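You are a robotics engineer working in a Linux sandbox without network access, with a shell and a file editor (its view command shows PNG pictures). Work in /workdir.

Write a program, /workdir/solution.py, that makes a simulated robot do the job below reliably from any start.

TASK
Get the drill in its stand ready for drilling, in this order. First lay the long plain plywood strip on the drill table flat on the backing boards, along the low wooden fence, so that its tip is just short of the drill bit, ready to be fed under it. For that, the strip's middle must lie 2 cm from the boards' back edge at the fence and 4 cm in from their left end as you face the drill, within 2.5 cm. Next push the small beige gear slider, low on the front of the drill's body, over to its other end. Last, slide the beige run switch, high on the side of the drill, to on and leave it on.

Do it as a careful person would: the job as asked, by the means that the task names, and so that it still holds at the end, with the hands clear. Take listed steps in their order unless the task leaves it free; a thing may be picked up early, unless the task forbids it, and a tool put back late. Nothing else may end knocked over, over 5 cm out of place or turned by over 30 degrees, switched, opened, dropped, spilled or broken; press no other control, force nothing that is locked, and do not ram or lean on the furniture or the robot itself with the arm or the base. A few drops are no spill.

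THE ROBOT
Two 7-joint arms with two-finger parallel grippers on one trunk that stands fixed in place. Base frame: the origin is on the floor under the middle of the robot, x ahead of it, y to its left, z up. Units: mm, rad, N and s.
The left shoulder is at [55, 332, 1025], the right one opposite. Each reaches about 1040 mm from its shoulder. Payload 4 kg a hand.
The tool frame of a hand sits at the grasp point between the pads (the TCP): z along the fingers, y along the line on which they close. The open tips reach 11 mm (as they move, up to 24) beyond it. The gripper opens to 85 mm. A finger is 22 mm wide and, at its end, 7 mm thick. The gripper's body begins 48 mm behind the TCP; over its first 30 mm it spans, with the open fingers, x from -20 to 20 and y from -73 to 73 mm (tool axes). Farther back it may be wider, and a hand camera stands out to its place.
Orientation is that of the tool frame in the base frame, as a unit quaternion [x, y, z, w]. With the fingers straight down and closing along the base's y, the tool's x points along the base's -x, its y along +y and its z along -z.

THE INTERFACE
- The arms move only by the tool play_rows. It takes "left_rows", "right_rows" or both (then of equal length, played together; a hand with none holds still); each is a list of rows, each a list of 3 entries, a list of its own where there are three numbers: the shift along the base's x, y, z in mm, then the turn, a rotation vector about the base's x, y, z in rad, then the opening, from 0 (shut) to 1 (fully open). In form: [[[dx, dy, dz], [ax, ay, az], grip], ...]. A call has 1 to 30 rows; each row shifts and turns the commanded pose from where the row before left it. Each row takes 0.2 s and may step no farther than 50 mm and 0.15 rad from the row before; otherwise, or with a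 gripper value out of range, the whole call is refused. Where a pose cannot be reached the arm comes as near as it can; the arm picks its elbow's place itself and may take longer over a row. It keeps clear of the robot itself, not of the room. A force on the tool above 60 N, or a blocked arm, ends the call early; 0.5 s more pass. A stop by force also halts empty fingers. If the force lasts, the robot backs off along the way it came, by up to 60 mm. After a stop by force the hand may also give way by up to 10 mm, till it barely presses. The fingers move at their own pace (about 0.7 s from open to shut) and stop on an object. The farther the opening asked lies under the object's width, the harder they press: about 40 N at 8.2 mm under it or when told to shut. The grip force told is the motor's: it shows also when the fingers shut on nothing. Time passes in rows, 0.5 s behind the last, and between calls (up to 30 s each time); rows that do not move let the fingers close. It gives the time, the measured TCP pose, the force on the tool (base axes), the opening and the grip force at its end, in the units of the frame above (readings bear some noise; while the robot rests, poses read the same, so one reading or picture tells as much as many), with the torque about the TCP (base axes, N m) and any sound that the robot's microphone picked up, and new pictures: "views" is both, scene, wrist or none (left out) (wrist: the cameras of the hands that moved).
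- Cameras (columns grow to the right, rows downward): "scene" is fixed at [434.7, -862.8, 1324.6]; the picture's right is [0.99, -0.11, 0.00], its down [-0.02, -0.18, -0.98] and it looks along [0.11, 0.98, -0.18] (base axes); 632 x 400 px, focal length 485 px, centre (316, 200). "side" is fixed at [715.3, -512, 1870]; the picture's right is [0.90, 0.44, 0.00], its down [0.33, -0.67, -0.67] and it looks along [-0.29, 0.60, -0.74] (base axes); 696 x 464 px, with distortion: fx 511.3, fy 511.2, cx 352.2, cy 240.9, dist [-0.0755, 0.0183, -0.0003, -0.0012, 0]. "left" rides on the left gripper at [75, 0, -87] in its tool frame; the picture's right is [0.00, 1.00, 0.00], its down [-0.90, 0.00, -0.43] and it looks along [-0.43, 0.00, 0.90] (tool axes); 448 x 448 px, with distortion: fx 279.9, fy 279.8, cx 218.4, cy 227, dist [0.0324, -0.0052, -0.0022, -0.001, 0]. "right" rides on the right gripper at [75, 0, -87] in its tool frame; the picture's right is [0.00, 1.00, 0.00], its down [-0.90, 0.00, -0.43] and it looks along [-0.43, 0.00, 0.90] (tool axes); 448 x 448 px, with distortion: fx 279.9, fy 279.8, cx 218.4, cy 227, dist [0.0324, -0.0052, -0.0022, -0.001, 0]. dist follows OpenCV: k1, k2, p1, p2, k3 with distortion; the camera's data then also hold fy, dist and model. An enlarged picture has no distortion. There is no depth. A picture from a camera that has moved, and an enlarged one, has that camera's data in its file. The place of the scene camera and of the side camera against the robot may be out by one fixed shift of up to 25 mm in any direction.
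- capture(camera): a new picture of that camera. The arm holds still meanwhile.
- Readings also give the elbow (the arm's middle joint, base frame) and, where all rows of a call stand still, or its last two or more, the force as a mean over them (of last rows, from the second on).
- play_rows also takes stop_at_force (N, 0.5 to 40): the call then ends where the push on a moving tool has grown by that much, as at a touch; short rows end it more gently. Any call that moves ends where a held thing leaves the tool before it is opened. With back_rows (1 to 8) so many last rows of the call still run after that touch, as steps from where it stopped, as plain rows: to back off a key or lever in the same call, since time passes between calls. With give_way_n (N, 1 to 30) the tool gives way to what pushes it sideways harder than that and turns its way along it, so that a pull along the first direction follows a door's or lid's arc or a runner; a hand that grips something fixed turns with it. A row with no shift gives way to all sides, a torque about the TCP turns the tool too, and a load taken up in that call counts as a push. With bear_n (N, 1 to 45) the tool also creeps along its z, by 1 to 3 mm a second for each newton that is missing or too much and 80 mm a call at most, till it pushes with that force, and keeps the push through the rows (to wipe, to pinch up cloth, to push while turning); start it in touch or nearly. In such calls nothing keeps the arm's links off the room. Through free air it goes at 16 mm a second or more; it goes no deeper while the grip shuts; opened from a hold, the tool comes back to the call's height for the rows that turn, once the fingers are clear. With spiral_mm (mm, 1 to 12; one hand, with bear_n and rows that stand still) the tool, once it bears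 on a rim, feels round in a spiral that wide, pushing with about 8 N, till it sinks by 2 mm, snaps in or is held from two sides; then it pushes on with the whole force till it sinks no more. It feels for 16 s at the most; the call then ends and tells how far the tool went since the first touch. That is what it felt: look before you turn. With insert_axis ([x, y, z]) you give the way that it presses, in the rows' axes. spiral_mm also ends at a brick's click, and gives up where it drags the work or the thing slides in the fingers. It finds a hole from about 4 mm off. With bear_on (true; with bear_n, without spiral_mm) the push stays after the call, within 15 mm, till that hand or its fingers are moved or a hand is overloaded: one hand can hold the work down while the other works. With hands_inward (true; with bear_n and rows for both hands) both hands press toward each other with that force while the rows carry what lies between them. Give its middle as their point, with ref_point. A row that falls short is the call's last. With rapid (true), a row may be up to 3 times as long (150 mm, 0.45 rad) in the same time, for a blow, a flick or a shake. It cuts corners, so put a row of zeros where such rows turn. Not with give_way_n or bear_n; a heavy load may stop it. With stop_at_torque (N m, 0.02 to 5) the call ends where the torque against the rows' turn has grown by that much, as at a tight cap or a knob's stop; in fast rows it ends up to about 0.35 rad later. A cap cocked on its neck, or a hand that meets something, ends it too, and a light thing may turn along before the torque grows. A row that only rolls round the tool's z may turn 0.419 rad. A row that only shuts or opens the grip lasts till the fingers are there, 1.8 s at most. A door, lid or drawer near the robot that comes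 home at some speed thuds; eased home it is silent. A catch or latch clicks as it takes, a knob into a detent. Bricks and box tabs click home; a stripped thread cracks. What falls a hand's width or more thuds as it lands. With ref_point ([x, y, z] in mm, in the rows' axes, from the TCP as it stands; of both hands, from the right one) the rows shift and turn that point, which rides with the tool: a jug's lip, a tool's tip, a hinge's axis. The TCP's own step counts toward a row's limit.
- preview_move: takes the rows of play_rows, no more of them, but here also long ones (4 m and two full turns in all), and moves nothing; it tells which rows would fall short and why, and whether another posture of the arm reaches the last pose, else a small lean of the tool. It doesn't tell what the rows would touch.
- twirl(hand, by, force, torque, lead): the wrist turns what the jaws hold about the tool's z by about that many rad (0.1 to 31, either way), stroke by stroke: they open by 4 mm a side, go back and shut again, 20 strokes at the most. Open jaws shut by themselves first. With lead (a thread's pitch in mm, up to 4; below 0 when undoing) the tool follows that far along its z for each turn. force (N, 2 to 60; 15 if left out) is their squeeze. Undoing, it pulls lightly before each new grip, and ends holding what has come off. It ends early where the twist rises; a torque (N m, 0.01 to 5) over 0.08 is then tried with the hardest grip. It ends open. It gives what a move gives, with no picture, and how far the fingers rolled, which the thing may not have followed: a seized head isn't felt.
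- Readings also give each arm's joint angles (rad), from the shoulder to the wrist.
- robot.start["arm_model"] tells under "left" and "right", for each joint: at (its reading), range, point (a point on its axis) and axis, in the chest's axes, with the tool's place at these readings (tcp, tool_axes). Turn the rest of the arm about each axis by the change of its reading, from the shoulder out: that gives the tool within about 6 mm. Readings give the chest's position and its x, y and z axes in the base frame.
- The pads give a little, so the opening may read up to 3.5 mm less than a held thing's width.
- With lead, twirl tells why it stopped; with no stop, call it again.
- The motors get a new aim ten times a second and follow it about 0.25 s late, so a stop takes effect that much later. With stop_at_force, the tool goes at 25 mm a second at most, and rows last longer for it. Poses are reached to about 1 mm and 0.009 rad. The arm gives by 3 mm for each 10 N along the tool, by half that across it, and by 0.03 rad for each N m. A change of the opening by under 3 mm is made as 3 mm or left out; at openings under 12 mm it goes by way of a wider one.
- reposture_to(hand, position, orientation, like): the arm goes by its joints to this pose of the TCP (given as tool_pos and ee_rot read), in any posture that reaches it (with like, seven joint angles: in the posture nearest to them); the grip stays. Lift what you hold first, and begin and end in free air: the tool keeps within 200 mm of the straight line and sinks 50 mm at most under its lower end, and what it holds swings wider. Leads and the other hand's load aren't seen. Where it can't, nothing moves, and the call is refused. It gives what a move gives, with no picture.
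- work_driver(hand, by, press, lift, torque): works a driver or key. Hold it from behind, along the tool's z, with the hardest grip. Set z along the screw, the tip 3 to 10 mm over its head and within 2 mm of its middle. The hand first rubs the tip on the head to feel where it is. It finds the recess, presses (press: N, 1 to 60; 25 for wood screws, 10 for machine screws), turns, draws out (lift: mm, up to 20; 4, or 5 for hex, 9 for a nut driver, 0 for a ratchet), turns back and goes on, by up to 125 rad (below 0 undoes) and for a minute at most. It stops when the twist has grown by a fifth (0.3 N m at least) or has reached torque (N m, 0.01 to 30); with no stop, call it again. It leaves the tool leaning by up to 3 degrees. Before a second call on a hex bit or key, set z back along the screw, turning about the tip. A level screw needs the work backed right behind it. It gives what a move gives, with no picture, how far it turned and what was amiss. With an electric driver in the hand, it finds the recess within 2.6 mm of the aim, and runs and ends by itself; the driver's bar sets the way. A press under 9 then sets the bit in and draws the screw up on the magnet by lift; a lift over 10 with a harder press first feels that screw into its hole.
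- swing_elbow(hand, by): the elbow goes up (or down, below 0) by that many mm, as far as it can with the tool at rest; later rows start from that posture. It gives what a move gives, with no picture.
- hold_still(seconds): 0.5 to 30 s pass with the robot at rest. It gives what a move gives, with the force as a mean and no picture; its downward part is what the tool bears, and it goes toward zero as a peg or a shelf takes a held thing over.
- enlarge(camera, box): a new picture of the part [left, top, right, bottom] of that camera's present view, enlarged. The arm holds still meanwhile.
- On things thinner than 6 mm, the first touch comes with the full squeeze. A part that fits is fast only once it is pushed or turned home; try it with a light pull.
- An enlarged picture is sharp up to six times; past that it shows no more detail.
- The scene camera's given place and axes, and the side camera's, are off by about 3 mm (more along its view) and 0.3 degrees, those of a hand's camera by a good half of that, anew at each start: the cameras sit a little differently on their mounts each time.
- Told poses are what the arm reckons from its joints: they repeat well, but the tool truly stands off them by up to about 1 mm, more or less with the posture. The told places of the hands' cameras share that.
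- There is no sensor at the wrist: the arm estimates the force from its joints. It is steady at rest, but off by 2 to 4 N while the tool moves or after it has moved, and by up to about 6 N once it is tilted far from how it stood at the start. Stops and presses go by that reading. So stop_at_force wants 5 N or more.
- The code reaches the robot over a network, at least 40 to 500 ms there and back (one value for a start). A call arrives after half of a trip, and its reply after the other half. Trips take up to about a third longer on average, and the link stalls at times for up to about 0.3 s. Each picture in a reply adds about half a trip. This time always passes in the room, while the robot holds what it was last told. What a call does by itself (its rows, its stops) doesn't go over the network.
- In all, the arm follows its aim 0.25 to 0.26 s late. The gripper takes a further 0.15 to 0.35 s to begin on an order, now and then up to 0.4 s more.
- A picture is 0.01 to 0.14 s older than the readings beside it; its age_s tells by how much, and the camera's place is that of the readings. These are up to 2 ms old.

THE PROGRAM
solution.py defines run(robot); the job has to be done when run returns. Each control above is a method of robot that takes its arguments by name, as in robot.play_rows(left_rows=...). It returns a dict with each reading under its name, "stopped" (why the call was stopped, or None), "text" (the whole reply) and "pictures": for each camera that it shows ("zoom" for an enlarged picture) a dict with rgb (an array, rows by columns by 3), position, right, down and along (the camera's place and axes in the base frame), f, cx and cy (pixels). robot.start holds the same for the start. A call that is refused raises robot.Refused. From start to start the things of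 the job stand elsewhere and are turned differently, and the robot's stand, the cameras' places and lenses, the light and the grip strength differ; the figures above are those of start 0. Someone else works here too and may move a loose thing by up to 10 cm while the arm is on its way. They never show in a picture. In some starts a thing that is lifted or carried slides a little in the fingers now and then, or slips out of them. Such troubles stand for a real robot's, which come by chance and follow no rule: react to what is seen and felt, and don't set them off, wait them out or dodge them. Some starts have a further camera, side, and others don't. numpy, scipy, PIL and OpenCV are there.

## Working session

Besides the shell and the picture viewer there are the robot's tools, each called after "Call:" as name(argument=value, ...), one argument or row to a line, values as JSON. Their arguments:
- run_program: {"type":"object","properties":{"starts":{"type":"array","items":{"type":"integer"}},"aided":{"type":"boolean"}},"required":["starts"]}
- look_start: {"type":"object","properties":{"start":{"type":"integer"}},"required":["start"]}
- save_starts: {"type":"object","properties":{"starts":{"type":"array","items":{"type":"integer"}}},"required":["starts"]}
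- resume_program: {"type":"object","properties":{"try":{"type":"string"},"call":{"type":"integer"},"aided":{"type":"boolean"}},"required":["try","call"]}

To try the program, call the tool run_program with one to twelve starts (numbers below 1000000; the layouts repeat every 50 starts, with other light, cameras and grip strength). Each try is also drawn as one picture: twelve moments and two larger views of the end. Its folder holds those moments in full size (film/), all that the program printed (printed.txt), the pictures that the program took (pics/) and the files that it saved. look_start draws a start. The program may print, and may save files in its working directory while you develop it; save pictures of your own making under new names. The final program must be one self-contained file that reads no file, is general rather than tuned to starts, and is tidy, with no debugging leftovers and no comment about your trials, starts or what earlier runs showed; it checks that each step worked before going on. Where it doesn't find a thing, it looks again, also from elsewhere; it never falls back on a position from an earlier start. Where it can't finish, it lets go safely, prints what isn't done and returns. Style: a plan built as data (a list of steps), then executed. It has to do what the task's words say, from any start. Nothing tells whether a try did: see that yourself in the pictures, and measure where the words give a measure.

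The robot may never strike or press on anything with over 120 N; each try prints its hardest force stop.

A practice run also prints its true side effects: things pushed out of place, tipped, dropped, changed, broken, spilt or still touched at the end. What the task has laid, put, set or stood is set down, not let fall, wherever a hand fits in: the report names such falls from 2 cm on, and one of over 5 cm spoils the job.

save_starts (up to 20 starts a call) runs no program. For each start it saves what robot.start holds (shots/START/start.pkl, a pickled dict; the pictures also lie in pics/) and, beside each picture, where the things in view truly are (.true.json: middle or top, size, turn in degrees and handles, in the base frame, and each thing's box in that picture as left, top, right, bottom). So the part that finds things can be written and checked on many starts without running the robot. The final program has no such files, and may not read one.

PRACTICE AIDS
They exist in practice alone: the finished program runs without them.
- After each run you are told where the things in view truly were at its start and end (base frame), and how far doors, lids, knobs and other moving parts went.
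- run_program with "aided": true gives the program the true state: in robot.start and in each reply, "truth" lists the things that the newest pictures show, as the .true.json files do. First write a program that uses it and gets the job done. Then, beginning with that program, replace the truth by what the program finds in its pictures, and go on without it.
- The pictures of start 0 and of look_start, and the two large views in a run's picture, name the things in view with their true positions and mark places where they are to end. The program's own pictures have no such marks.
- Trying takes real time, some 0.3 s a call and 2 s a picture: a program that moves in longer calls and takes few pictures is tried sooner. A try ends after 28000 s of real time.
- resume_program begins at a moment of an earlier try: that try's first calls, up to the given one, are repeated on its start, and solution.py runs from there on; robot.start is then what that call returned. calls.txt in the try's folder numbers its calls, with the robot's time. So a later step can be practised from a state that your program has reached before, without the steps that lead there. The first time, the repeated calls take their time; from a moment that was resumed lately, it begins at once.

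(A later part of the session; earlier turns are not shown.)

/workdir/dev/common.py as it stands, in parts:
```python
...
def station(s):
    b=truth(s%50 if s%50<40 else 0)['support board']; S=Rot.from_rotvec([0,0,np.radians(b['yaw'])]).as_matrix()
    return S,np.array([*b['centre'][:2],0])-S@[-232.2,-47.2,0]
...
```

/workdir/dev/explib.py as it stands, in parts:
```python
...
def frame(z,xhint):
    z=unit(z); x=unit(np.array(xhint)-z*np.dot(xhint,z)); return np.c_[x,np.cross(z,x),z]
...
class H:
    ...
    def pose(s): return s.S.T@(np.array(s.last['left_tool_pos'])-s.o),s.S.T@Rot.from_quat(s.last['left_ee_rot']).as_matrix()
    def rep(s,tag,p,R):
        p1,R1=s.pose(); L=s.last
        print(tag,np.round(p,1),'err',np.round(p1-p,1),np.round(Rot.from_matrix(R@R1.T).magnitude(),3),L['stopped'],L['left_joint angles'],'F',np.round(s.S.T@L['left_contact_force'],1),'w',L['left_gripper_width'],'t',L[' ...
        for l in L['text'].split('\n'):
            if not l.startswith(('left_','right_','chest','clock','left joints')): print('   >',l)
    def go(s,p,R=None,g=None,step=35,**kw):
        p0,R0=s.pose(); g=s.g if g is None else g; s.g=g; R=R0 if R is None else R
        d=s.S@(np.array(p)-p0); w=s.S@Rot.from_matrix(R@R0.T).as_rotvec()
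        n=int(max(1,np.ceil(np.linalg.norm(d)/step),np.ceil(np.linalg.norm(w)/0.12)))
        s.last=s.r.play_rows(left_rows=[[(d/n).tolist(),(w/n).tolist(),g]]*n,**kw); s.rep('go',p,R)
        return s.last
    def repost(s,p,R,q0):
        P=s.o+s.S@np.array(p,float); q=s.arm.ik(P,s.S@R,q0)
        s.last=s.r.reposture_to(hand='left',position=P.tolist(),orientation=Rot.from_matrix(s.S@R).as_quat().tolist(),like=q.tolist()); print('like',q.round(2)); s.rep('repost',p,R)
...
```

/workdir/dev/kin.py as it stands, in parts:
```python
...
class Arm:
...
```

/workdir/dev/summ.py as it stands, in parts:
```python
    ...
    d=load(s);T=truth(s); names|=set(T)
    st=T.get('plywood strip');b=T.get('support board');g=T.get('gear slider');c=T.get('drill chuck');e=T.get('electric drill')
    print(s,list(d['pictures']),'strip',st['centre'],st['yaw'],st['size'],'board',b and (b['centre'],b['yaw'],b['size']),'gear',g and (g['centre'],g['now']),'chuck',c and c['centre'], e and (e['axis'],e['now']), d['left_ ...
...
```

View /workdir/dev/show.png

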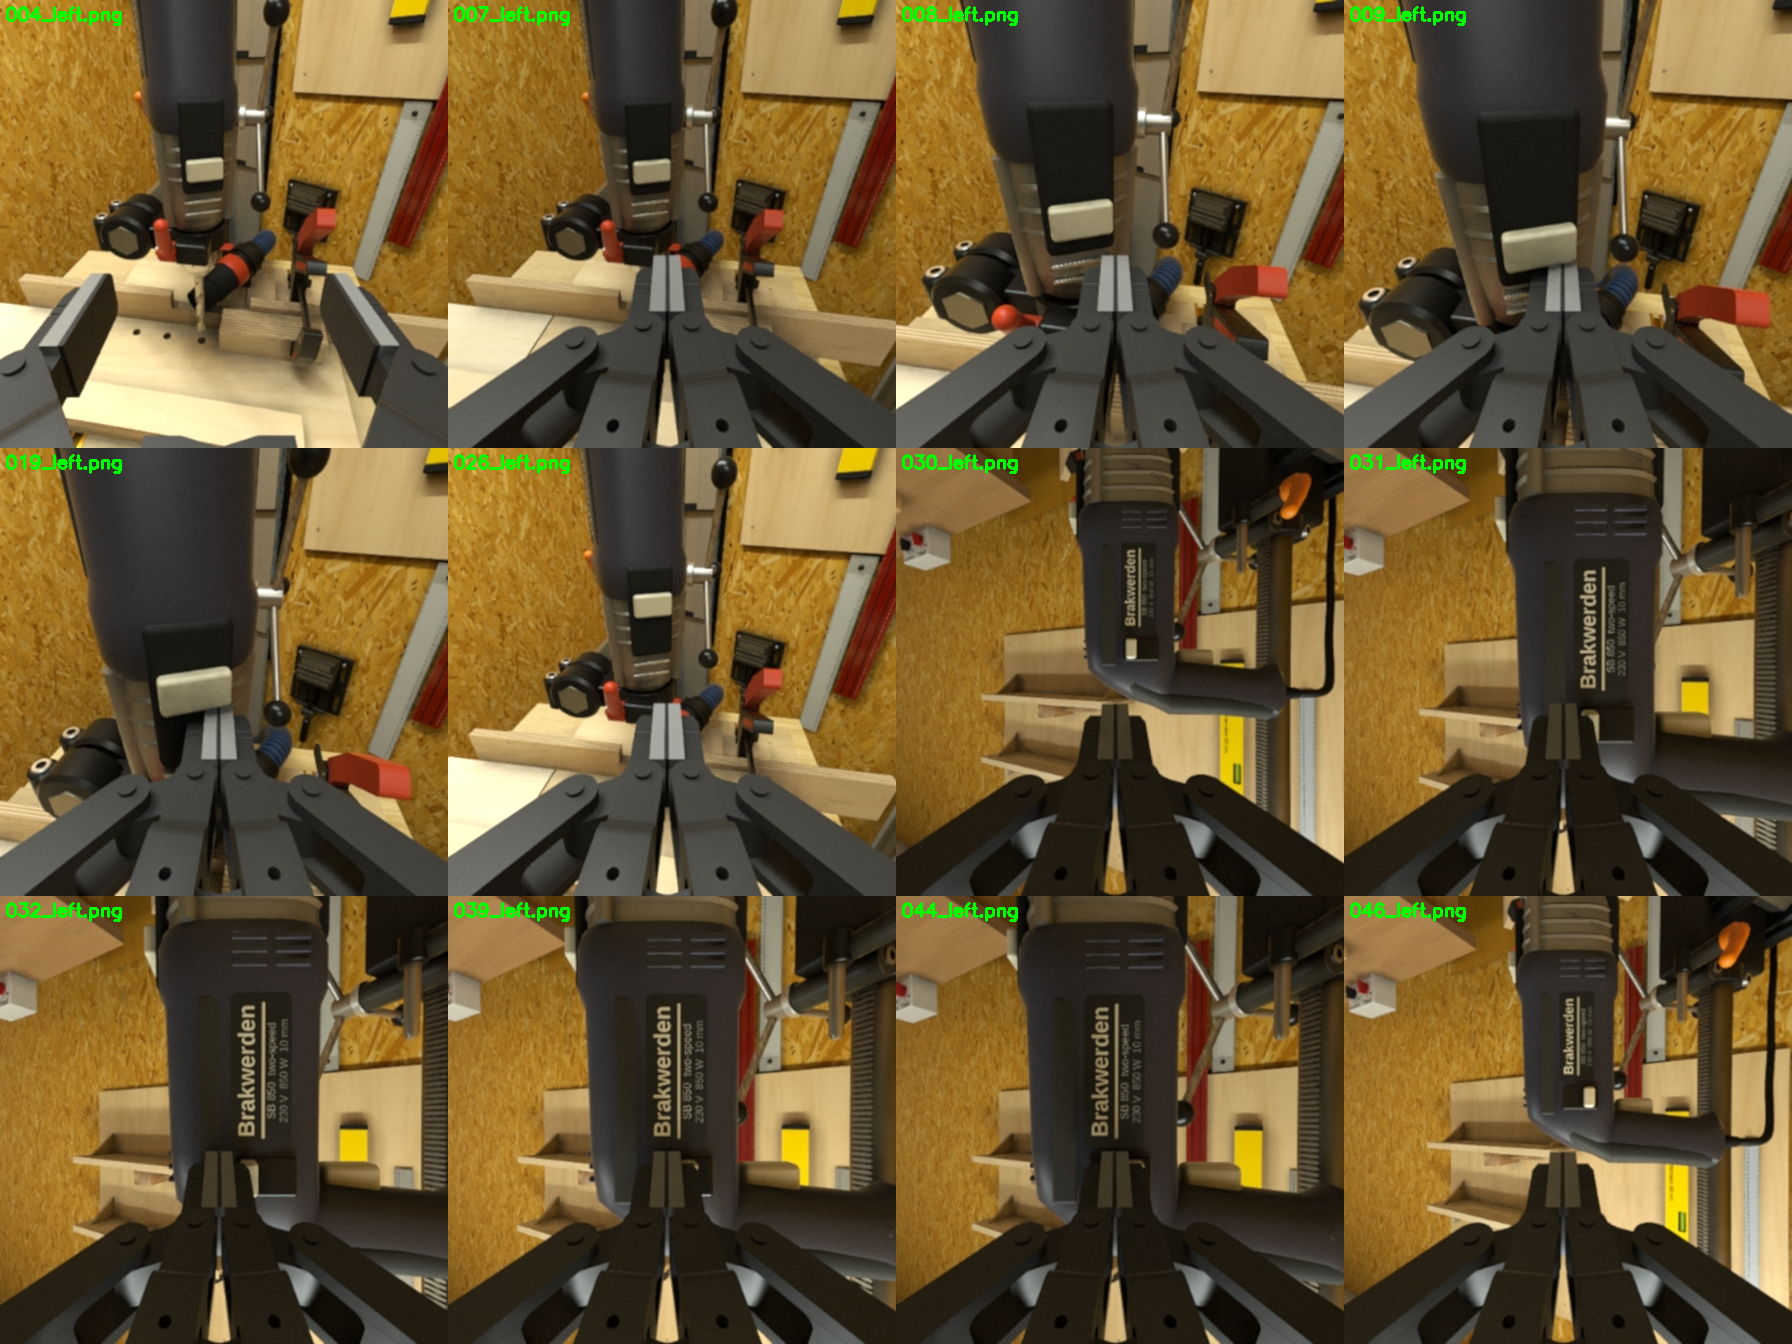

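```bash
cd /workdir; cat > /workdir/solution.py <<'E'
import sys; sys.path.insert(0,'/workdir/dev')
from explib import *
import json
def dirn(n,side,swing,tilt):
    a,b=np.radians([swing,tilt]); return -(n*np.cos(a)+side*np.sin(a))*np.cos(b)-Z*np.sin(b)
class H2(H):
    def __init__(s,robot):
        s.r=robot; s.last=robot.start; s.g=1.0; s.arm=Arm(robot.start)
        b={t['name']:t for t in robot.start['truth']}['support board']
        s.S=Rot.from_rotvec([0,0,np.radians(b['yaw'])]).as_matrix(); s.o=np.array([*b['centre'][:2],0])-s.S@[-232.2,-47.2,0]
        s.strip=None; s.see(robot.start)
    def see(s,r):
        for t in r.get('truth',[]):
            if t['name']=='plywood strip':
                s.strip=(s.S.T@(np.array(t['centre'])-s.o),t['yaw']-np.degrees(Rot.from_matrix(s.S).as_rotvec()[2]))
                print('      strip',s.strip[0].round(),round(s.strip[1]),t['tilt'],t['foot_top_z'])
    def rep(s,tag,p,R):
        L=s.last; print(tag,np.round(s.pose()[0]),(L['stopped'] or '')[:60],np.round(s.S.T@L['left_contact_force'],1),np.round(s.S.T@L['left_torque'],2),L['left_gripper_width'],L['left_grasp_force'],L['clock'])
        for l in L['text'].split('\n'):
            if not l.startswith(('left_','right_','chest','clock','left joints','stopped')): print('   >',l)
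        s.see(L)
def run(robot):
    h=H2(robot)
    json.dump({'S':h.S.tolist(),'o':h.o.tolist()},open('station.json','w'))
    D=frame([0,0,-1],[-1,0,0])
    j1=np.arctan2(*(h.o+h.S@[-330,-60,0]-h.arm.pt[1])[[1,0]])
    h.repost([-360,-150,1100],D,[-j1,.4,0,1.4,0,1.4,-2.1]); h.see(robot.capture(camera='left'))
    h.go([-330,-30,1080],D,views='wrist')
    for k in range(3):
        c,a=h.strip; A=Rot.from_rotvec([0,0,np.radians(a)]).as_matrix(); g=c+A@[-15,0,0]; g[2]=868
        h.go(g+[-60,0,150],A@D,g=0.75,views='wrist')
        h.go(g+[0,0,90],A@D,views='wrist')
        h.go(g+[0,0,35],A@D,views='wrist')
        if np.linalg.norm(h.strip[0]-c)<3: break
        h.go([-330,-100,1080],D,views='wrist')
    h.go(g,A@D,step=5,stop_at_force=8,views='wrist')
    h.go(h.pose()[0],A@D,g=0.3,views='wrist')
    h.go(g+[0,0,14],A@D,step=5,views='wrist')
    h.go([-295,-50,882],D,step=15,views='wrist')
    h.go([-303,-3,882],D,step=10,views='wrist')
    h.go([-293,-3,872],D,step=5,views='wrist')
    h.go([-293,-3,860],D,step=1.5,stop_at_force=6,views='wrist')
    h.go(h.pose()[0],D,g=0.62,views='wrist')
    h.go([-293,-3,930],D,step=15)
    h.go([-360,-150,1100],D,g=1,views='wrist')
    h.go([-440,-60,1100],D,g=1,views='wrist')
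E
```

```text
(no output)
```

Call:
run_program(
  starts=[1,2,3,4,5,6,7,8,9,11,12,13],
  aided=true,
)

```text
start 1: the program ran to its end; ended at 37 s after 17 calls; force stops 0; side effects: none; picture: runs/006_start1/film.png
truly, at the start (base frame, mm): plywood strip middle [325.0, 594.0, 850.0], turned -12.0 degrees; support board middle [253.0, 662.0, 834.0], turned -12.0 degrees; gear slider middle [500.0, 619.0, 1091.0], slid to -0.0 (shut 0.0, open 22.0); drill run switch middle [452.0, 658.0, 1236.0], slid to 0.0 (shut 0.0, open 16.0); chuck sleeve middle [490.0, 660.0, 990.0], turned to 0.0 degrees (shut 0.0, open 180.0); drill chuck middle [490.0, 660.0, 981.0], turned to 0.0 degrees (shut 0.0, open 360.0); electric drill middle [478.0, 709.0, 1120.0], slid to -0.0 (shut 0.0, open 48.0); drill bit middle [490.0, 660.0, 920.0], turned -45.0 degrees; drill trigger middle [473.0, 727.0, 1243.0], slid to -0.0 (shut 0.0, open 7.0); backing board middle [494.0, 611.0, 834.0], turned -12.0 degrees; clamp trigger middle [617.0, 672.0, 999.0], turned to -0.0 degrees (shut 0.0, open 14.0); bar clamp middle [619.0, 683.0, 898.0], turned -12.0 degrees
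truly, at the end (base frame, mm): plywood strip middle [218.0, 714.0, 850.0], turned -12.0 degrees; support board middle [252.0, 662.0, 834.0], turned -12.0 degrees; gear slider middle [500.0, 619.0, 1091.0], slid to -0.0 (shut 0.0, open 22.0); drill run switch middle [452.0, 658.0, 1236.0], slid to 0.0 (shut 0.0, open 16.0); clear case lid middle [-324.0, 660.0, 1015.0], turned to 0.0 degrees (shut 0.0, open 120.0); orange clamp lever middle [435.0, 799.0, 1104.0], turned to -0.0 degrees (shut 0.0, open 80.0); dowel case middle [-336.0, 672.0, 980.0], turned -45.0 degrees; electric drill middle [478.0, 709.0, 1120.0], slid to -0.0 (shut 0.0, open 48.0)
truly, parts that move: gear slider slides from 0 (shut) to 22 (open) mm: -0 at the start, -0 to -0 on the way, -0 at the end; drill run switch slides from 0 (shut) to 16 (open) mm: 0 at the start, 0 to 0 on the way, 0 at the end; chuck sleeve turns from 0 (shut) to 180 (open) degrees: 0 at the start, 0 to 0 on the way, 0 at the end; drill chuck turns from 0 (shut) to 360 (open) degrees: 0 at the start, 0 to 0 on the way, 0 at the end; electric drill slides from 0 (shut) to 48 (open) mm: -0 at the start, -0 to -0 on the way, -0 at the end; drill trigger slides from 0 (shut) to 7 (open) mm: -0 at the start, -0 to -0 on the way, -0 at the end; clamp trigger turns from 0 (shut) to 14 (open) degrees: -0 at the start, -0 to -0 on the way, -0 at the end; orange clamp lever turns from 0 (shut) to 80 (open) degrees: -0 at the start, -0 to -0 on the way, -0 at the end
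      strip [-148.  -99.  850.] 0 0 [843.0, 858.0]
like [-1.44 -0.12 -0.04  1.79 -0.    1.47 -1.53]
repost [-360. -150. 1100.]  [0.  1.3 2. ] [-0.14 -0.04  0.15] 85.3 0.0 13.4
      strip [-148.  -99.  850.] 0 0 [843.0, 858.0]
      strip [-148.  -99.  850.] 0 0 [843.0, 858.0]
go [-330.  -29. 1079.]  [-0.4  0.8 -0.1] [-0.11 -0.14 -0.01] 85.3 0.0 14.8
      strip [-148.  -99.  850.] 0 0 [843.0, 858.0]
go [-223. -100. 1018.]  [-0.1  1.6 -0.7] [-0.2  -0.13  0.  ] 64.5 0.0 16.6
      strip [-148.  -99.  850.] 0 0 [843.0, 858.0]
go [-163.  -99.  958.]  [-0.4  0.2  0.7] [-0.05 -0.16 -0.18] 64.5 0.0 17.8
      strip [-148.  -99.  850.] 0 0 [843.0, 858.0]
go [-163.  -98.  903.]  [-0.   1.5 -0.4] [-0.28 -0.09  0.05] 64.5 0.1 18.9
      strip [-148.  -99.  850.] 0 0 [843.0, 858.0]
go [-163.  -99.  868.]  [0.8 1.4 0.9] [-0.21  0.1   0.14] 64.5 0.0 20.8
      strip [-148.  -99.  850.] 0 0 [843.0, 858.0]
go [-162.  -98.  868.]  [1.  1.9 0.3] [-0.36  0.24  0.02] 38.0 44.1 22.2
      strip [-147. -100.  851.] 0 0 [843.0, 858.0]
go [-163.  -99.  882.]  [-0.2  1.8 -3.3] [-0.38 -0.16  0.07] 38.0 43.7 23.4
      strip [-147. -101.  865.] 0 1 [856.0, 873.0]
go [-296.  -50.  882.]  [ 0.2  0.6 -2.4] [-0.07 -0.01  0.  ] 38.0 43.3 26.0
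      strip [-280.  -51.  864.] 0 1 [855.0, 874.0]
go [-303.   -3.  882.]  [ 0.4  1.3 -2.8] [-0.16 -0.01 -0.08] 38.0 43.6 27.6
      strip [-287.   -4.  865.] 0 1 [855.0, 874.0]
go [-293.   -4.  872.]  [ 0.9 -0.6 -1.7] [0.17 0.03 0.05] 38.0 44.2 28.8
      strip [-277.   -5.  855.] 0 0 [845.0, 864.0]
go [-292.   -2.  868.] stopped in row 7 (left hand): the force on the tool changed  [ 0.5  1.4 -2.6] [-0.22  0.06  0.03] 38.0 43.9 30.8
      strip [-277.   -4.  851.] -1 0 [842.0, 859.0]
go [-293.   -3.  868.]  [-1.3  1.6  0.1] [-0.2  -0.21 -0.06] 53.3 0.1 32.1
      strip [-277.   -4.  850.] 0 0 [843.0, 858.0]
go [-293.   -3.  929.]  [ 0.9 -0.8 -1.6] [ 0.02 -0.1   0.08] 53.3 0.1 33.8
      strip [-277.   -4.  850.] 0 0 [843.0, 858.0]
go [-360. -150. 1100.]  [0.7 2.3 1.5] [-0.44 -0.02  0.07] 85.3 0.1 35.7
      strip [-277.   -4.  850.] 0 0 [843.0, 858.0]
go [-441.  -59. 1100.]  [-1.3  1.  -0.2] [-0.13 -0.29 -0.01] 85.3 0.1 37.3
      strip [-277.   -4.  850.] 0 0 [843.0, 858.0]

start 2: the program ran to its end; ended at 28 s after 17 calls; force stops 0; side effects: none; picture: runs/006_start2/film.png
truly, at the start (base frame, mm): plywood strip middle [325.0, 594.0, 850.0], turned -12.0 degrees; support board middle [253.0, 662.0, 834.0], turned -12.0 degrees; gear slider middle [500.0, 619.0, 1091.0], slid to -0.0 (shut 0.0, open 22.0); drill run switch middle [452.0, 658.0, 1236.0], slid to 0.0 (shut 0.0, open 16.0); electric drill middle [478.0, 709.0, 1120.0], slid to -0.0 (shut 0.0, open 48.0); chuck sleeve middle [490.0, 660.0, 990.0], turned to 0.0 degrees (shut 0.0, open 180.0); drill chuck middle [490.0, 660.0, 981.0], turned to 0.0 degrees (shut 0.0, open 360.0); drill bit middle [490.0, 660.0, 920.0], turned -45.0 degrees; drill carriage middle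 [504.0, 851.0, 1035.0], slid to -0.0 (shut 0.0, open 27.0); boom crank middle [440.0, 927.0, 978.0], turned to -0.0 degrees (shut 0.0, open 280.0); feed lever middle [577.0, 803.0, 1098.0], turned to -0.0 degrees (shut 0.0, open 100.0); drill fence middle [501.0, 727.0, 852.0], slid to 0.0 (shut 0.0, open 20.0); backing board middle [494.0, 611.0, 834.0], turned -12.0 degrees
truly, at the end (base frame, mm): plywood strip middle [218.0, 714.0, 850.0], turned -12.0 degrees; support board middle [253.0, 662.0, 834.0], turned -12.0 degrees; gear slider middle [500.0, 619.0, 1091.0], slid to -0.0 (shut 0.0, open 22.0); drill run switch middle [452.0, 658.0, 1236.0], slid to 0.0 (shut 0.0, open 16.0); dowel pin middle [-314.0, 687.0, 1038.0], turned 45.0 degrees; dowel pin middle [-314.0, 687.0, 998.0], turned 45.0 degrees; clear case lid middle [-324.0, 660.0, 1015.0], turned to 0.0 degrees (shut 0.0, open 120.0); dowel pin middle [-343.0, 679.0, 1038.0], turned 45.0 degrees; dowel pin middle [-343.0, 679.0, 998.0], turned 45.0 degrees; disc sander middle [-347.0, 757.0, 1177.0], turned -45.0 degrees; sander switch middle [-332.0, 721.0, 1254.0], slid to 0.0 (shut 0.0, open 12.0); dowel case middle [-336.0, 672.0, 980.0], turned -45.0 degrees; electric drill middle [478.0, 709.0, 1120.0], slid to -0.0 (shut 0.0, open 48.0)
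truly, parts that move: gear slider slides from 0 (shut) to 22 (open) mm: -0 at the start, -0 to -0 on the way, -0 at the end; drill run switch slides from 0 (shut) to 16 (open) mm: 0 at the start, 0 to 0 on the way, 0 at the end; electric drill slides from 0 (shut) to 48 (open) mm: -0 at the start, -0 to -0 on the way, -0 at the end; chuck sleeve turns from 0 (shut) to 180 (open) degrees: 0 at the start, 0 to 0 on the way, 0 at the end; drill chuck turns from 0 (shut) to 360 (open) degrees: 0 at the start, 0 to 0 on the way, 0 at the end; drill carriage slides from 0 (shut) to 27 (open) mm: -0 at the start, -0 to -0 on the way, -0 at the end; boom crank turns from 0 (shut) to 280 (open) degrees: -0 at the start, -0 to -0 on the way, -0 at the end; feed lever turns from 0 (shut) to 100 (open) degrees: -0 at the start, -0 to -0 on the way, -0 at the end
      strip [-148.  -99.  850.] 0 0 [843.0, 858.0]
like [-1.43 -0.12 -0.03  1.8  -0.    1.47 -1.53]
repost [-360. -150. 1100.]  [ 1.   0.8 -0.3] [-0.03  0.22  0.2 ] 85.2 0.1 2.0
      strip [-148.  -99.  850.] 0 0 [843.0, 858.0]
      strip [-148.  -99.  850.] 0 0 [843.0, 858.0]
go [-329.  -29. 1080.]  [-0.3  0.6 -0.4] [-0.11 -0.15  0.35] 85.2 0.1 3.9
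      strip [-148.  -99.  850.] 0 0 [843.0, 858.0]
go [-223. -100. 1017.]  [ 0.   1.7 -0.1] [-0.43  0.09  0.26] 64.4 0.1 5.6
      strip [-148.  -99.  850.] 0 0 [843.0, 858.0]
go [-163.  -99.  959.]  [ 1.8  0.4 -0.9] [-0.02  0.25  0.01] 64.4 0.0 7.0
      strip [-148.  -99.  850.] 0 0 [843.0, 858.0]
go [-163.  -98.  903.]  [ 1.1  0.3 -0.8] [0.05 0.2  0.18] 64.4 0.0 8.2
      strip [-148.  -99.  850.] 0 0 [843.0, 858.0]
go [-162.  -98.  867.]  [ 1.1  0.9 -0.6] [-0.19  0.1   0.15] 64.4 0.1 10.3
      strip [-148.  -99.  850.] 0 0 [843.0, 858.0]
go [-162.  -99.  868.]  [ 1.5  1.1 -0.4] [-0.15  0.13  0.14] 38.0 30.1 11.8
      strip [-148.  -99.  850.] 0 0 [843.0, 858.0]
go [-164.  -99.  882.]  [ 0.5  0.5 -3.6] [-0.01  0.04  0.11] 38.0 29.9 13.2
      strip [-149.  -99.  865.] 0 0 [857.0, 872.0]
go [-294.  -49.  881.]  [ 1.3  1.  -3.7] [-0.07  0.2   0.11] 38.0 29.6 15.9
      strip [-280.  -50.  862.] 0 1 [851.0, 873.0]
go [-304.   -4.  882.]  [ 0.7  0.4 -2.2] [0.11 0.05 0.16] 38.0 29.4 17.9
      strip [-288.   -4.  863.] 0 0 [853.0, 872.0]
go [-293.   -3.  872.]  [-0.3  1.  -2.1] [-0.13 -0.03  0.18] 38.0 30.0 19.2
      strip [-277.   -4.  852.] 0 0 [843.0, 861.0]
go [-292.   -3.  870.] stopped in row 5 (left hand): the force on the tool changed  [ 1.9  0.9 -1.8] [-0.04  0.33  0.23] 38.0 29.3 20.9
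      strip [-277.   -4.  851.] 0 0 [843.0, 858.0]
go [-292.   -2.  870.]  [1.6 0.  0. ] [0.08 0.18 0.22] 52.4 0.1 22.4
      strip [-277.   -4.  850.] 0 0 [843.0, 858.0]
go [-293.   -4.  930.]  [ 0.4  0.4 -0.8] [-0.16  0.01  0.18] 52.4 0.1 24.1
      strip [-277.   -4.  850.] 0 0 [843.0, 858.0]
go [-361. -150. 1101.]  [ 1.3  1.7 -0.7] [-0.05  0.05  0.16] 85.2 0.0 26.2
      strip [-277.   -4.  850.] 0 0 [843.0, 858.0]
go [-441.  -60. 1099.]  [ 0.2  0.4 -1.5] [-0.08 -0.02  0.14] 85.2 0.0 27.8
      strip [-277.   -4.  850.] 0 0 [843.0, 858.0]

start 3: the program ran to its end; ended at 31 s after 17 calls; force stops 0; side effects: none; picture: runs/006_start3/film.png
truly, at the start (base frame, mm): plywood strip middle [550.0, 190.0, 850.0], turned -57.0 degrees; support board middle [547.0, 289.0, 834.0], turned -57.0 degrees; gear slider middle [691.0, 84.0, 1091.0], slid to -0.0 (shut 0.0, open 22.0); electric drill middle [739.0, 163.0, 1120.0], slid to -0.0 (shut 0.0, open 48.0); orange clamp lever middle [772.0, 257.0, 1104.0], turned to -0.0 degrees (shut 0.0, open 80.0); drill trigger middle [748.0, 179.0, 1243.0], slid to -0.0 (shut 0.0, open 7.0); chuck sleeve middle [713.0, 120.0, 990.0], turned to 0.0 degrees (shut 0.0, open 180.0); clear case lid middle [138.0, 696.0, 1015.0], turned to 0.0 degrees (shut 0.0, open 120.0); dowel pin middle [164.0, 708.0, 998.0], turned 0.0 degrees
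truly, at the end (base frame, mm): plywood strip middle [560.0, 352.0, 850.0], turned -57.0 degrees; support board middle [547.0, 289.0, 834.0], turned -57.0 degrees; gear slider middle [691.0, 84.0, 1091.0], slid to -0.0 (shut 0.0, open 22.0); dowel pin middle [164.0, 708.0, 998.0], turned 0.0 degrees; clear case lid middle [138.0, 696.0, 1015.0], turned to 0.0 degrees (shut 0.0, open 120.0); dowel pin middle [138.0, 723.0, 1038.0], turned 0.0 degrees; orange clamp lever middle [772.0, 257.0, 1104.0], turned to -0.0 degrees (shut 0.0, open 80.0); sander switch middle [175.0, 744.0, 1254.0], slid to 0.0 (shut 0.0, open 12.0); disc sander middle [190.0, 780.0, 1177.0], turned -90.0 degrees; dowel case middle [138.0, 713.0, 980.0], turned -90.0 degrees; electric drill middle [739.0, 163.0, 1120.0], slid to -0.0 (shut 0.0, open 48.0); drill trigger middle [748.0, 179.0, 1243.0], slid to -0.0 (shut 0.0, open 7.0)
truly, parts that move: gear slider slides from 0 (shut) to 22 (open) mm: -0 at the start, -0 to -0 on the way, -0 at the end; electric drill slides from 0 (shut) to 48 (open) mm: -0 at the start, -0 to -0 on the way, -0 at the end; orange clamp lever turns from 0 (shut) to 80 (open) degrees: -0 at the start, -0 to -0 on the way, -0 at the end; drill trigger slides from 0 (shut) to 7 (open) mm: -0 at the start, -0 to -0 on the way, -0 at the end; chuck sleeve turns from 0 (shut) to 180 (open) degrees: 0 at the start, 0 to 0 on the way, 0 at the end; clear case lid turns from 0 (shut) to 120 (open) degrees: 0 at the start, 0 to 0 on the way, 0 at the end; boom crank turns from 0 (shut) to 280 (open) degrees: -0 at the start, -0 to -0 on the way, -0 at the end; drill carriage slides from 0 (shut) to 27 (open) mm: -0 at the start, -0 to -0 on the way, -0 at the end
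      strip [-148.  -99.  850.] 0 0 [843.0, 858.0]
like [-0.06  0.05 -0.03  1.64  0.    1.46 -2.11]
repost [-360. -150. 1100.]  [-1.  -0.1  0.3] [-0.03 -0.05  0.01] 85.2 0.1 5.5
      strip [-148.  -99.  850.] 0 0 [843.0, 858.0]
      strip [-148.  -99.  850.] 0 0 [843.0, 858.0]
go [-330.  -30. 1079.]  [-1.1 -1.7  0.4] [ 0.27 -0.22 -0.09] 85.2 0.0 7.1
      strip [-148.  -99.  850.] 0 0 [843.0, 858.0]
go [-222.  -99. 1018.]  [-0.3 -0.6 -1. ] [ 0.01  0.01 -0.02] 64.5 0.1 8.8
      strip [-148.  -99.  850.] 0 0 [843.0, 858.0]
go [-163.  -99.  960.]  [ 0.1 -1.6 -0.1] [ 0.2   0.06 -0.01] 64.5 0.0 10.1
      strip [-148.  -99.  850.] 0 0 [843.0, 858.0]
go [-162.  -99.  902.]  [-0.1 -0.7  1. ] [0.12 0.06 0.03] 64.5 0.1 11.2
      strip [-148.  -99.  850.] 0 0 [843.0, 858.0]
go [-163.  -98.  868.]  [-0.  -0.8  0.4] [0.04 0.13 0.04] 64.5 0.1 13.3
      strip [-148.  -99.  850.] 0 0 [843.0, 858.0]
go [-162.  -98.  868.]  [-0.4 -1.   0.2] [ 0.23  0.06 -0.09] 38.1 25.5 14.8
      strip [-147.  -98.  851.] 0 0 [843.0, 858.0]
go [-163.  -99.  882.]  [-0.3 -1.4 -2.2] [ 0.2   0.19 -0.1 ] 38.1 26.1 16.1
      strip [-148.  -99.  865.] 0 0 [857.0, 872.0]
go [-296.  -50.  882.]  [ 0.3 -1.  -1.9] [ 0.18  0.15 -0.1 ] 38.1 25.8 18.8
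      strip [-280.  -49.  864.] 0 1 [856.0, 873.0]
go [-303.   -2.  882.]  [-0.1 -1.2 -2.7] [ 0.12  0.06 -0.04] 38.1 25.7 20.6
      strip [-288.   -1.  865.] 0 0 [857.0, 873.0]
go [-293.   -3.  872.]  [-1.  -1.6 -1.6] [ 0.23 -0.04 -0.02] 38.1 26.0 21.9
      strip [-279.   -3.  854.] 0 0 [847.0, 862.0]
go [-293.   -3.  868.] stopped in row 6 (left hand): the force on the tool changed  [-0.  -1.7 -1.3] [0.21 0.15 0.07] 38.1 25.4 23.9
      strip [-278.   -2.  851.] 0 0 [843.0, 859.0]
go [-293.   -3.  868.]  [ 0.2 -1.5  0.4] [0.25 0.17 0.07] 52.4 0.1 25.3
      strip [-278.   -2.  850.] 0 0 [843.0, 858.0]
go [-293.   -4.  930.]  [-0.7 -1.3 -0.6] [ 0.33  0.12 -0.13] 52.4 0.0 27.0
      strip [-278.   -2.  850.] 0 0 [843.0, 858.0]
go [-360. -150. 1099.]  [ 0.2 -1.4 -0.7] [ 0.23  0.19 -0.09] 85.2 0.1 29.0
      strip [-278.   -2.  850.] 0 0 [843.0, 858.0]
go [-439.  -60. 1100.]  [-0.5 -0.6 -0.4] [ 0.04  0.02 -0.02] 85.2 0.0 31.3
      strip [-278.   -2.  850.] 0 0 [843.0, 858.0]

start 4: the program ran to its end; ended at 29 s after 17 calls; force stops 0; side effects: none; picture: runs/006_start4/film.png
truly, at the start (base frame, mm): plywood strip middle [550.0, 190.0, 850.0], turned -57.0 degrees; support board middle [547.0, 289.0, 834.0], turned -57.0 degrees; drill run switch middle [685.0, 146.0, 1236.0], slid to 0.0 (shut 0.0, open 16.0); electric drill middle [739.0, 163.0, 1120.0], slid to -0.0 (shut 0.0, open 48.0); orange clamp lever middle [772.0, 257.0, 1104.0], turned to -0.0 degrees (shut 0.0, open 80.0); drill trigger middle [748.0, 179.0, 1243.0], slid to -0.0 (shut 0.0, open 7.0)
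truly, at the end (base frame, mm): plywood strip middle [559.0, 351.0, 850.0], turned -57.0 degrees; support board middle [547.0, 289.0, 834.0], turned -57.0 degrees; drill run switch middle [685.0, 146.0, 1236.0], slid to 0.0 (shut 0.0, open 16.0); orange clamp lever middle [772.0, 257.0, 1104.0], turned to -0.0 degrees (shut 0.0, open 80.0); electric drill middle [739.0, 163.0, 1120.0], slid to -0.0 (shut 0.0, open 48.0)
truly, parts that move: drill run switch slides from 0 (shut) to 16 (open) mm: 0 at the start, 0 to 0 on the way, 0 at the end; electric drill slides from 0 (shut) to 48 (open) mm: -0 at the start, -0 to -0 on the way, -0 at the end; orange clamp lever turns from 0 (shut) to 80 (open) degrees: -0 at the start, -0 to -0 on the way, -0 at the end; drill trigger slides from 0 (shut) to 7 (open) mm: -0 at the start, -0 to -0 on the way, -0 at the end; boom crank turns from 0 (shut) to 280 (open) degrees: -0 at the start, -0 to -0 on the way, -0 at the end; drill carriage slides from 0 (shut) to 27 (open) mm: -0 at the start, -0 to -0 on the way, -0 at the end; drill fence slides from 0 (shut) to 20 (open) mm: 0 at the start, 0 to 0 on the way, 0 at the end; feed lever turns from 0 (shut) to 100 (open) degrees: -0 at the start, -0 to -0 on the way, -0 at the end
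      strip [-148.  -99.  850.] 0 0 [843.0, 858.0]
like [-0.06  0.05 -0.03  1.64  0.    1.46 -2.11]
repost [-360. -150. 1100.]  [-1.3 -0.1 -0.5] [ 0.15 -0.24  0.  ] 85.2 0.0 5.4
      strip [-148.  -99.  850.] 0 0 [843.0, 858.0]
      strip [-148.  -99.  850.] 0 0 [843.0, 858.0]
go [-330.  -30. 1079.]  [-2.7 -1.1  0.2] [ 0.25 -0.46  0.  ] 85.2 0.1 7.0
      strip [-148.  -99.  850.] 0 0 [843.0, 858.0]
go [-222.  -98. 1018.]  [-2.7  0.8 -1. ] [-0.16 -0.35 -0.15] 64.5 0.1 8.6
      strip [-148.  -99.  850.] 0 0 [843.0, 858.0]
go [-163.  -99.  958.]  [-1.5  0.6  0.7] [-0.16 -0.24 -0.05] 64.5 0.0 9.7
      strip [-148.  -99.  850.] 0 0 [843.0, 858.0]
go [-163.  -99.  903.]  [-1.2  1.1  0. ] [-0.11 -0.28 -0.06] 64.5 0.0 10.7
      strip [-148.  -99.  850.] 0 0 [843.0, 858.0]
go [-163.  -98.  868.]  [-0.6 -0.1  1.4] [ 0.01 -0.17 -0.01] 64.5 0.0 12.7
      strip [-148.  -99.  850.] 0 0 [843.0, 858.0]
go [-163.  -98.  868.]  [-0.7  1.2  2.1] [-0.14 -0.18 -0.02] 38.1 21.7 14.0
      strip [-148.  -99.  850.] 0 0 [843.0, 858.0]
go [-162.  -98.  882.]  [-2.3 -1.  -2.6] [ 0.08 -0.26 -0.13] 38.1 21.5 15.2
      strip [-148.  -99.  864.] 0 0 [855.0, 874.0]
go [-295.  -51.  882.]  [-2.6 -1.1 -2.2] [ 0.24 -0.42 -0.13] 38.1 21.6 17.7
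      strip [-281.  -50.  865.] 0 0 [855.0, 874.0]
go [-303.   -2.  882.]  [-0.3  1.2 -1. ] [-0.02 -0.09 -0.08] 38.1 21.7 19.3
      strip [-288.   -3.  864.] 0 0 [856.0, 873.0]
go [-293.   -3.  872.]  [-1.6  0.5 -0.8] [-0.06 -0.15 -0.04] 38.1 22.1 20.5
      strip [-278.   -3.  855.] -1 0 [847.0, 864.0]
go [-293.   -3.  868.] stopped in row 7 (left hand): the force on the tool changed  [-2.4  0.4  0.5] [ 0.08 -0.27  0.  ] 38.1 21.3 22.4
      strip [-278.   -3.  851.] -1 0 [843.0, 858.0]
go [-293.   -3.  868.]  [-2.7  0.3  2.2] [ 0.12 -0.34  0.01] 52.4 0.1 23.6
      strip [-278.   -3.  850.] 0 0 [843.0, 858.0]
go [-294.   -3.  930.]  [-1.   1.4  1.3] [-0.24 -0.12 -0.18] 52.4 0.0 25.2
      strip [-278.   -3.  850.] 0 0 [843.0, 858.0]
go [-360. -151. 1101.]  [-0.4  1.2 -0.9] [-0.02 -0.05 -0.23] 85.2 0.1 27.2
      strip [-278.   -3.  850.] 0 0 [843.0, 858.0]
go [-440.  -60. 1100.]  [-0.5 -1.1  0.8] [ 0.26 -0.16 -0.15] 85.2 0.0 28.5
      strip [-278.   -3.  850.] 0 0 [843.0, 858.0]

start 5: the program ran to its end; ended at 30 s after 17 calls; force stops 0; side effects: none; picture: runs/006_start5/film.png
truly, at the start (base frame, mm): plywood strip middle [325.0, 594.0, 850.0], turned -12.0 degrees; support board middle [253.0, 662.0, 834.0], turned -12.0 degrees; gear slider middle [500.0, 619.0, 1091.0], slid to -0.0 (shut 0.0, open 22.0); electric drill middle [478.0, 709.0, 1120.0], slid to -0.0 (shut 0.0, open 48.0); chuck sleeve middle [490.0, 660.0, 990.0], turned to 0.0 degrees (shut 0.0, open 180.0); drill chuck middle [490.0, 660.0, 981.0], turned to 0.0 degrees (shut 0.0, open 360.0); drill bit middle [490.0, 660.0, 920.0], turned -45.0 degrees; drill carriage middle [504.0, 851.0, 1035.0], slid to -0.0 (shut 0.0, open 27.0); boom crank middle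 [440.0, 927.0, 978.0], turned to -0.0 degrees (shut 0.0, open 280.0); feed lever middle [577.0, 803.0, 1098.0], turned to -0.0 degrees (shut 0.0, open 100.0); drill fence middle [501.0, 727.0, 852.0], slid to 0.0 (shut 0.0, open 20.0); backing board middle [494.0, 611.0, 834.0], turned -12.0 degrees
truly, at the end (base frame, mm): plywood strip middle [296.0, 616.0, 850.0], turned -12.0 degrees; support board middle [253.0, 662.0, 834.0], turned -12.0 degrees; gear slider middle [500.0, 619.0, 1091.0], slid to -0.0 (shut 0.0, open 22.0); clear case lid middle [-324.0, 660.0, 1015.0], turned to 0.0 degrees (shut 0.0, open 120.0); disc sander middle [-347.0, 757.0, 1177.0], turned -45.0 degrees; dowel case middle [-336.0, 672.0, 980.0], turned -45.0 degrees; electric drill middle [478.0, 709.0, 1120.0], slid to -0.0 (shut 0.0, open 48.0)
truly, parts that move: gear slider slides from 0 (shut) to 22 (open) mm: -0 at the start, -0 to -0 on the way, -0 at the end; electric drill slides from 0 (shut) to 48 (open) mm: -0 at the start, -0 to -0 on the way, -0 at the end; chuck sleeve turns from 0 (shut) to 180 (open) degrees: 0 at the start, 0 to 0 on the way, 0 at the end; drill chuck turns from 0 (shut) to 360 (open) degrees: 0 at the start, 0 to 0 on the way, 0 at the end; drill carriage slides from 0 (shut) to 27 (open) mm: -0 at the start, -0 to -0 on the way, -0 at the end; boom crank turns from 0 (shut) to 280 (open) degrees: -0 at the start, -0 to -0 on the way, -0 at the end; feed lever turns from 0 (shut) to 100 (open) degrees: -0 at the start, -0 to -0 on the way, -0 at the end; drill fence slides from 0 (shut) to 20 (open) mm: 0 at the start, 0 to 0 on the way, 0 at the end
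      strip [-148.  -99.  850.] 0 0 [843.0, 858.0]
like [-1.43 -0.12 -0.03  1.8  -0.    1.47 -1.53]
repost [-360. -150. 1100.]  [-0.8  1.2  0.2] [-0.2  -0.13 -0.15] 85.2 0.1 1.9
      strip [-148.  -99.  850.] 0 0 [843.0, 858.0]
      strip [-148.  -99.  850.] 0 0 [843.0, 858.0]
go [-330.  -30. 1080.]  [-1.2  0.3 -0.7] [-0.04 -0.26 -0.18] 85.2 0.0 4.4
      strip [-148.  -99.  850.] 0 0 [843.0, 858.0]
go [-223.  -98. 1018.]  [-1.4  1.  -0.3] [-0.13 -0.13 -0.04] 64.3 0.1 6.9
      strip [-148.  -99.  850.] 0 0 [843.0, 858.0]
go [-162.  -98.  958.]  [-1.9  1.2  0.4] [-0.02 -0.4   0.01] 64.3 0.0 8.2
      strip [-148.  -99.  850.] 0 0 [843.0, 858.0]
go [-163.  -99.  903.]  [-2.   0.8 -0.2] [-0.07 -0.42 -0.16] 64.3 0.0 9.4
      strip [-148.  -99.  850.] 0 0 [843.0, 858.0]
go [-163.  -99.  868.]  [-1.3  0.1 -0.2] [ 0.07 -0.39  0.12] 64.3 0.0 11.7
      strip [-148.  -99.  850.] 0 0 [843.0, 858.0]
go [-162.  -99.  868.]  [-1.2  0.4  0.6] [-0.08 -0.45  0.05] 37.9 19.7 13.1
      strip [-148.  -99.  850.] 0 0 [843.0, 858.0]
go [-163.  -99.  882.]  [-0.8  0.4 -2.6] [-0.1  -0.07 -0.23] 37.9 19.1 14.5
      strip [-148.  -99.  864.] 0 1 [854.0, 875.0]
go [-232.  -73.  881.] stopped in row 6 (left hand): the held thing left the tool;  [-0.7  1.1 -0.2] [ 0.03 -0.24 -0.05] 25.2 0.1 16.1
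      strip [-181.  -83.  850.] 0 0 [843.0, 858.0]
go [-303.   -3.  882.]  [-0.1  0.1 -0.5] [-0.12 -0.19  0.  ] 25.2 0.1 18.8
      strip [-181.  -83.  850.] 0 0 [843.0, 858.0]
go [-293.   -4.  872.]  [-0.9  0.5 -0.7] [-0.25 -0.19  0.03] 25.2 0.1 20.1
      strip [-181.  -83.  850.] 0 0 [843.0, 858.0]
go [-293.   -2.  866.] stopped in row 8 (left hand): the force on the tool changed  [-1.6  0.8 -0.2] [-0.05 -0.23 -0.11] 25.2 0.1 22.6
      strip [-181.  -83.  850.] 0 0 [843.0, 858.0]
go [-293.   -2.  866.]  [-1.5  0.7 -0.9] [-0.03 -0.22 -0.12] 53.2 0.0 24.0
      strip [-181.  -83.  850.] 0 0 [843.0, 858.0]
go [-293.   -4.  930.]  [-0.1  1.7  0.3] [-0.15  0.04 -0.1 ] 53.2 0.1 25.7
      strip [-181.  -83.  850.] 0 0 [843.0, 858.0]
go [-359. -151. 1100.]  [-0.5  1.1 -1.5] [-0.16 -0.07 -0.09] 85.2 0.1 27.9
      strip [-181.  -83.  850.] 0 0 [843.0, 858.0]
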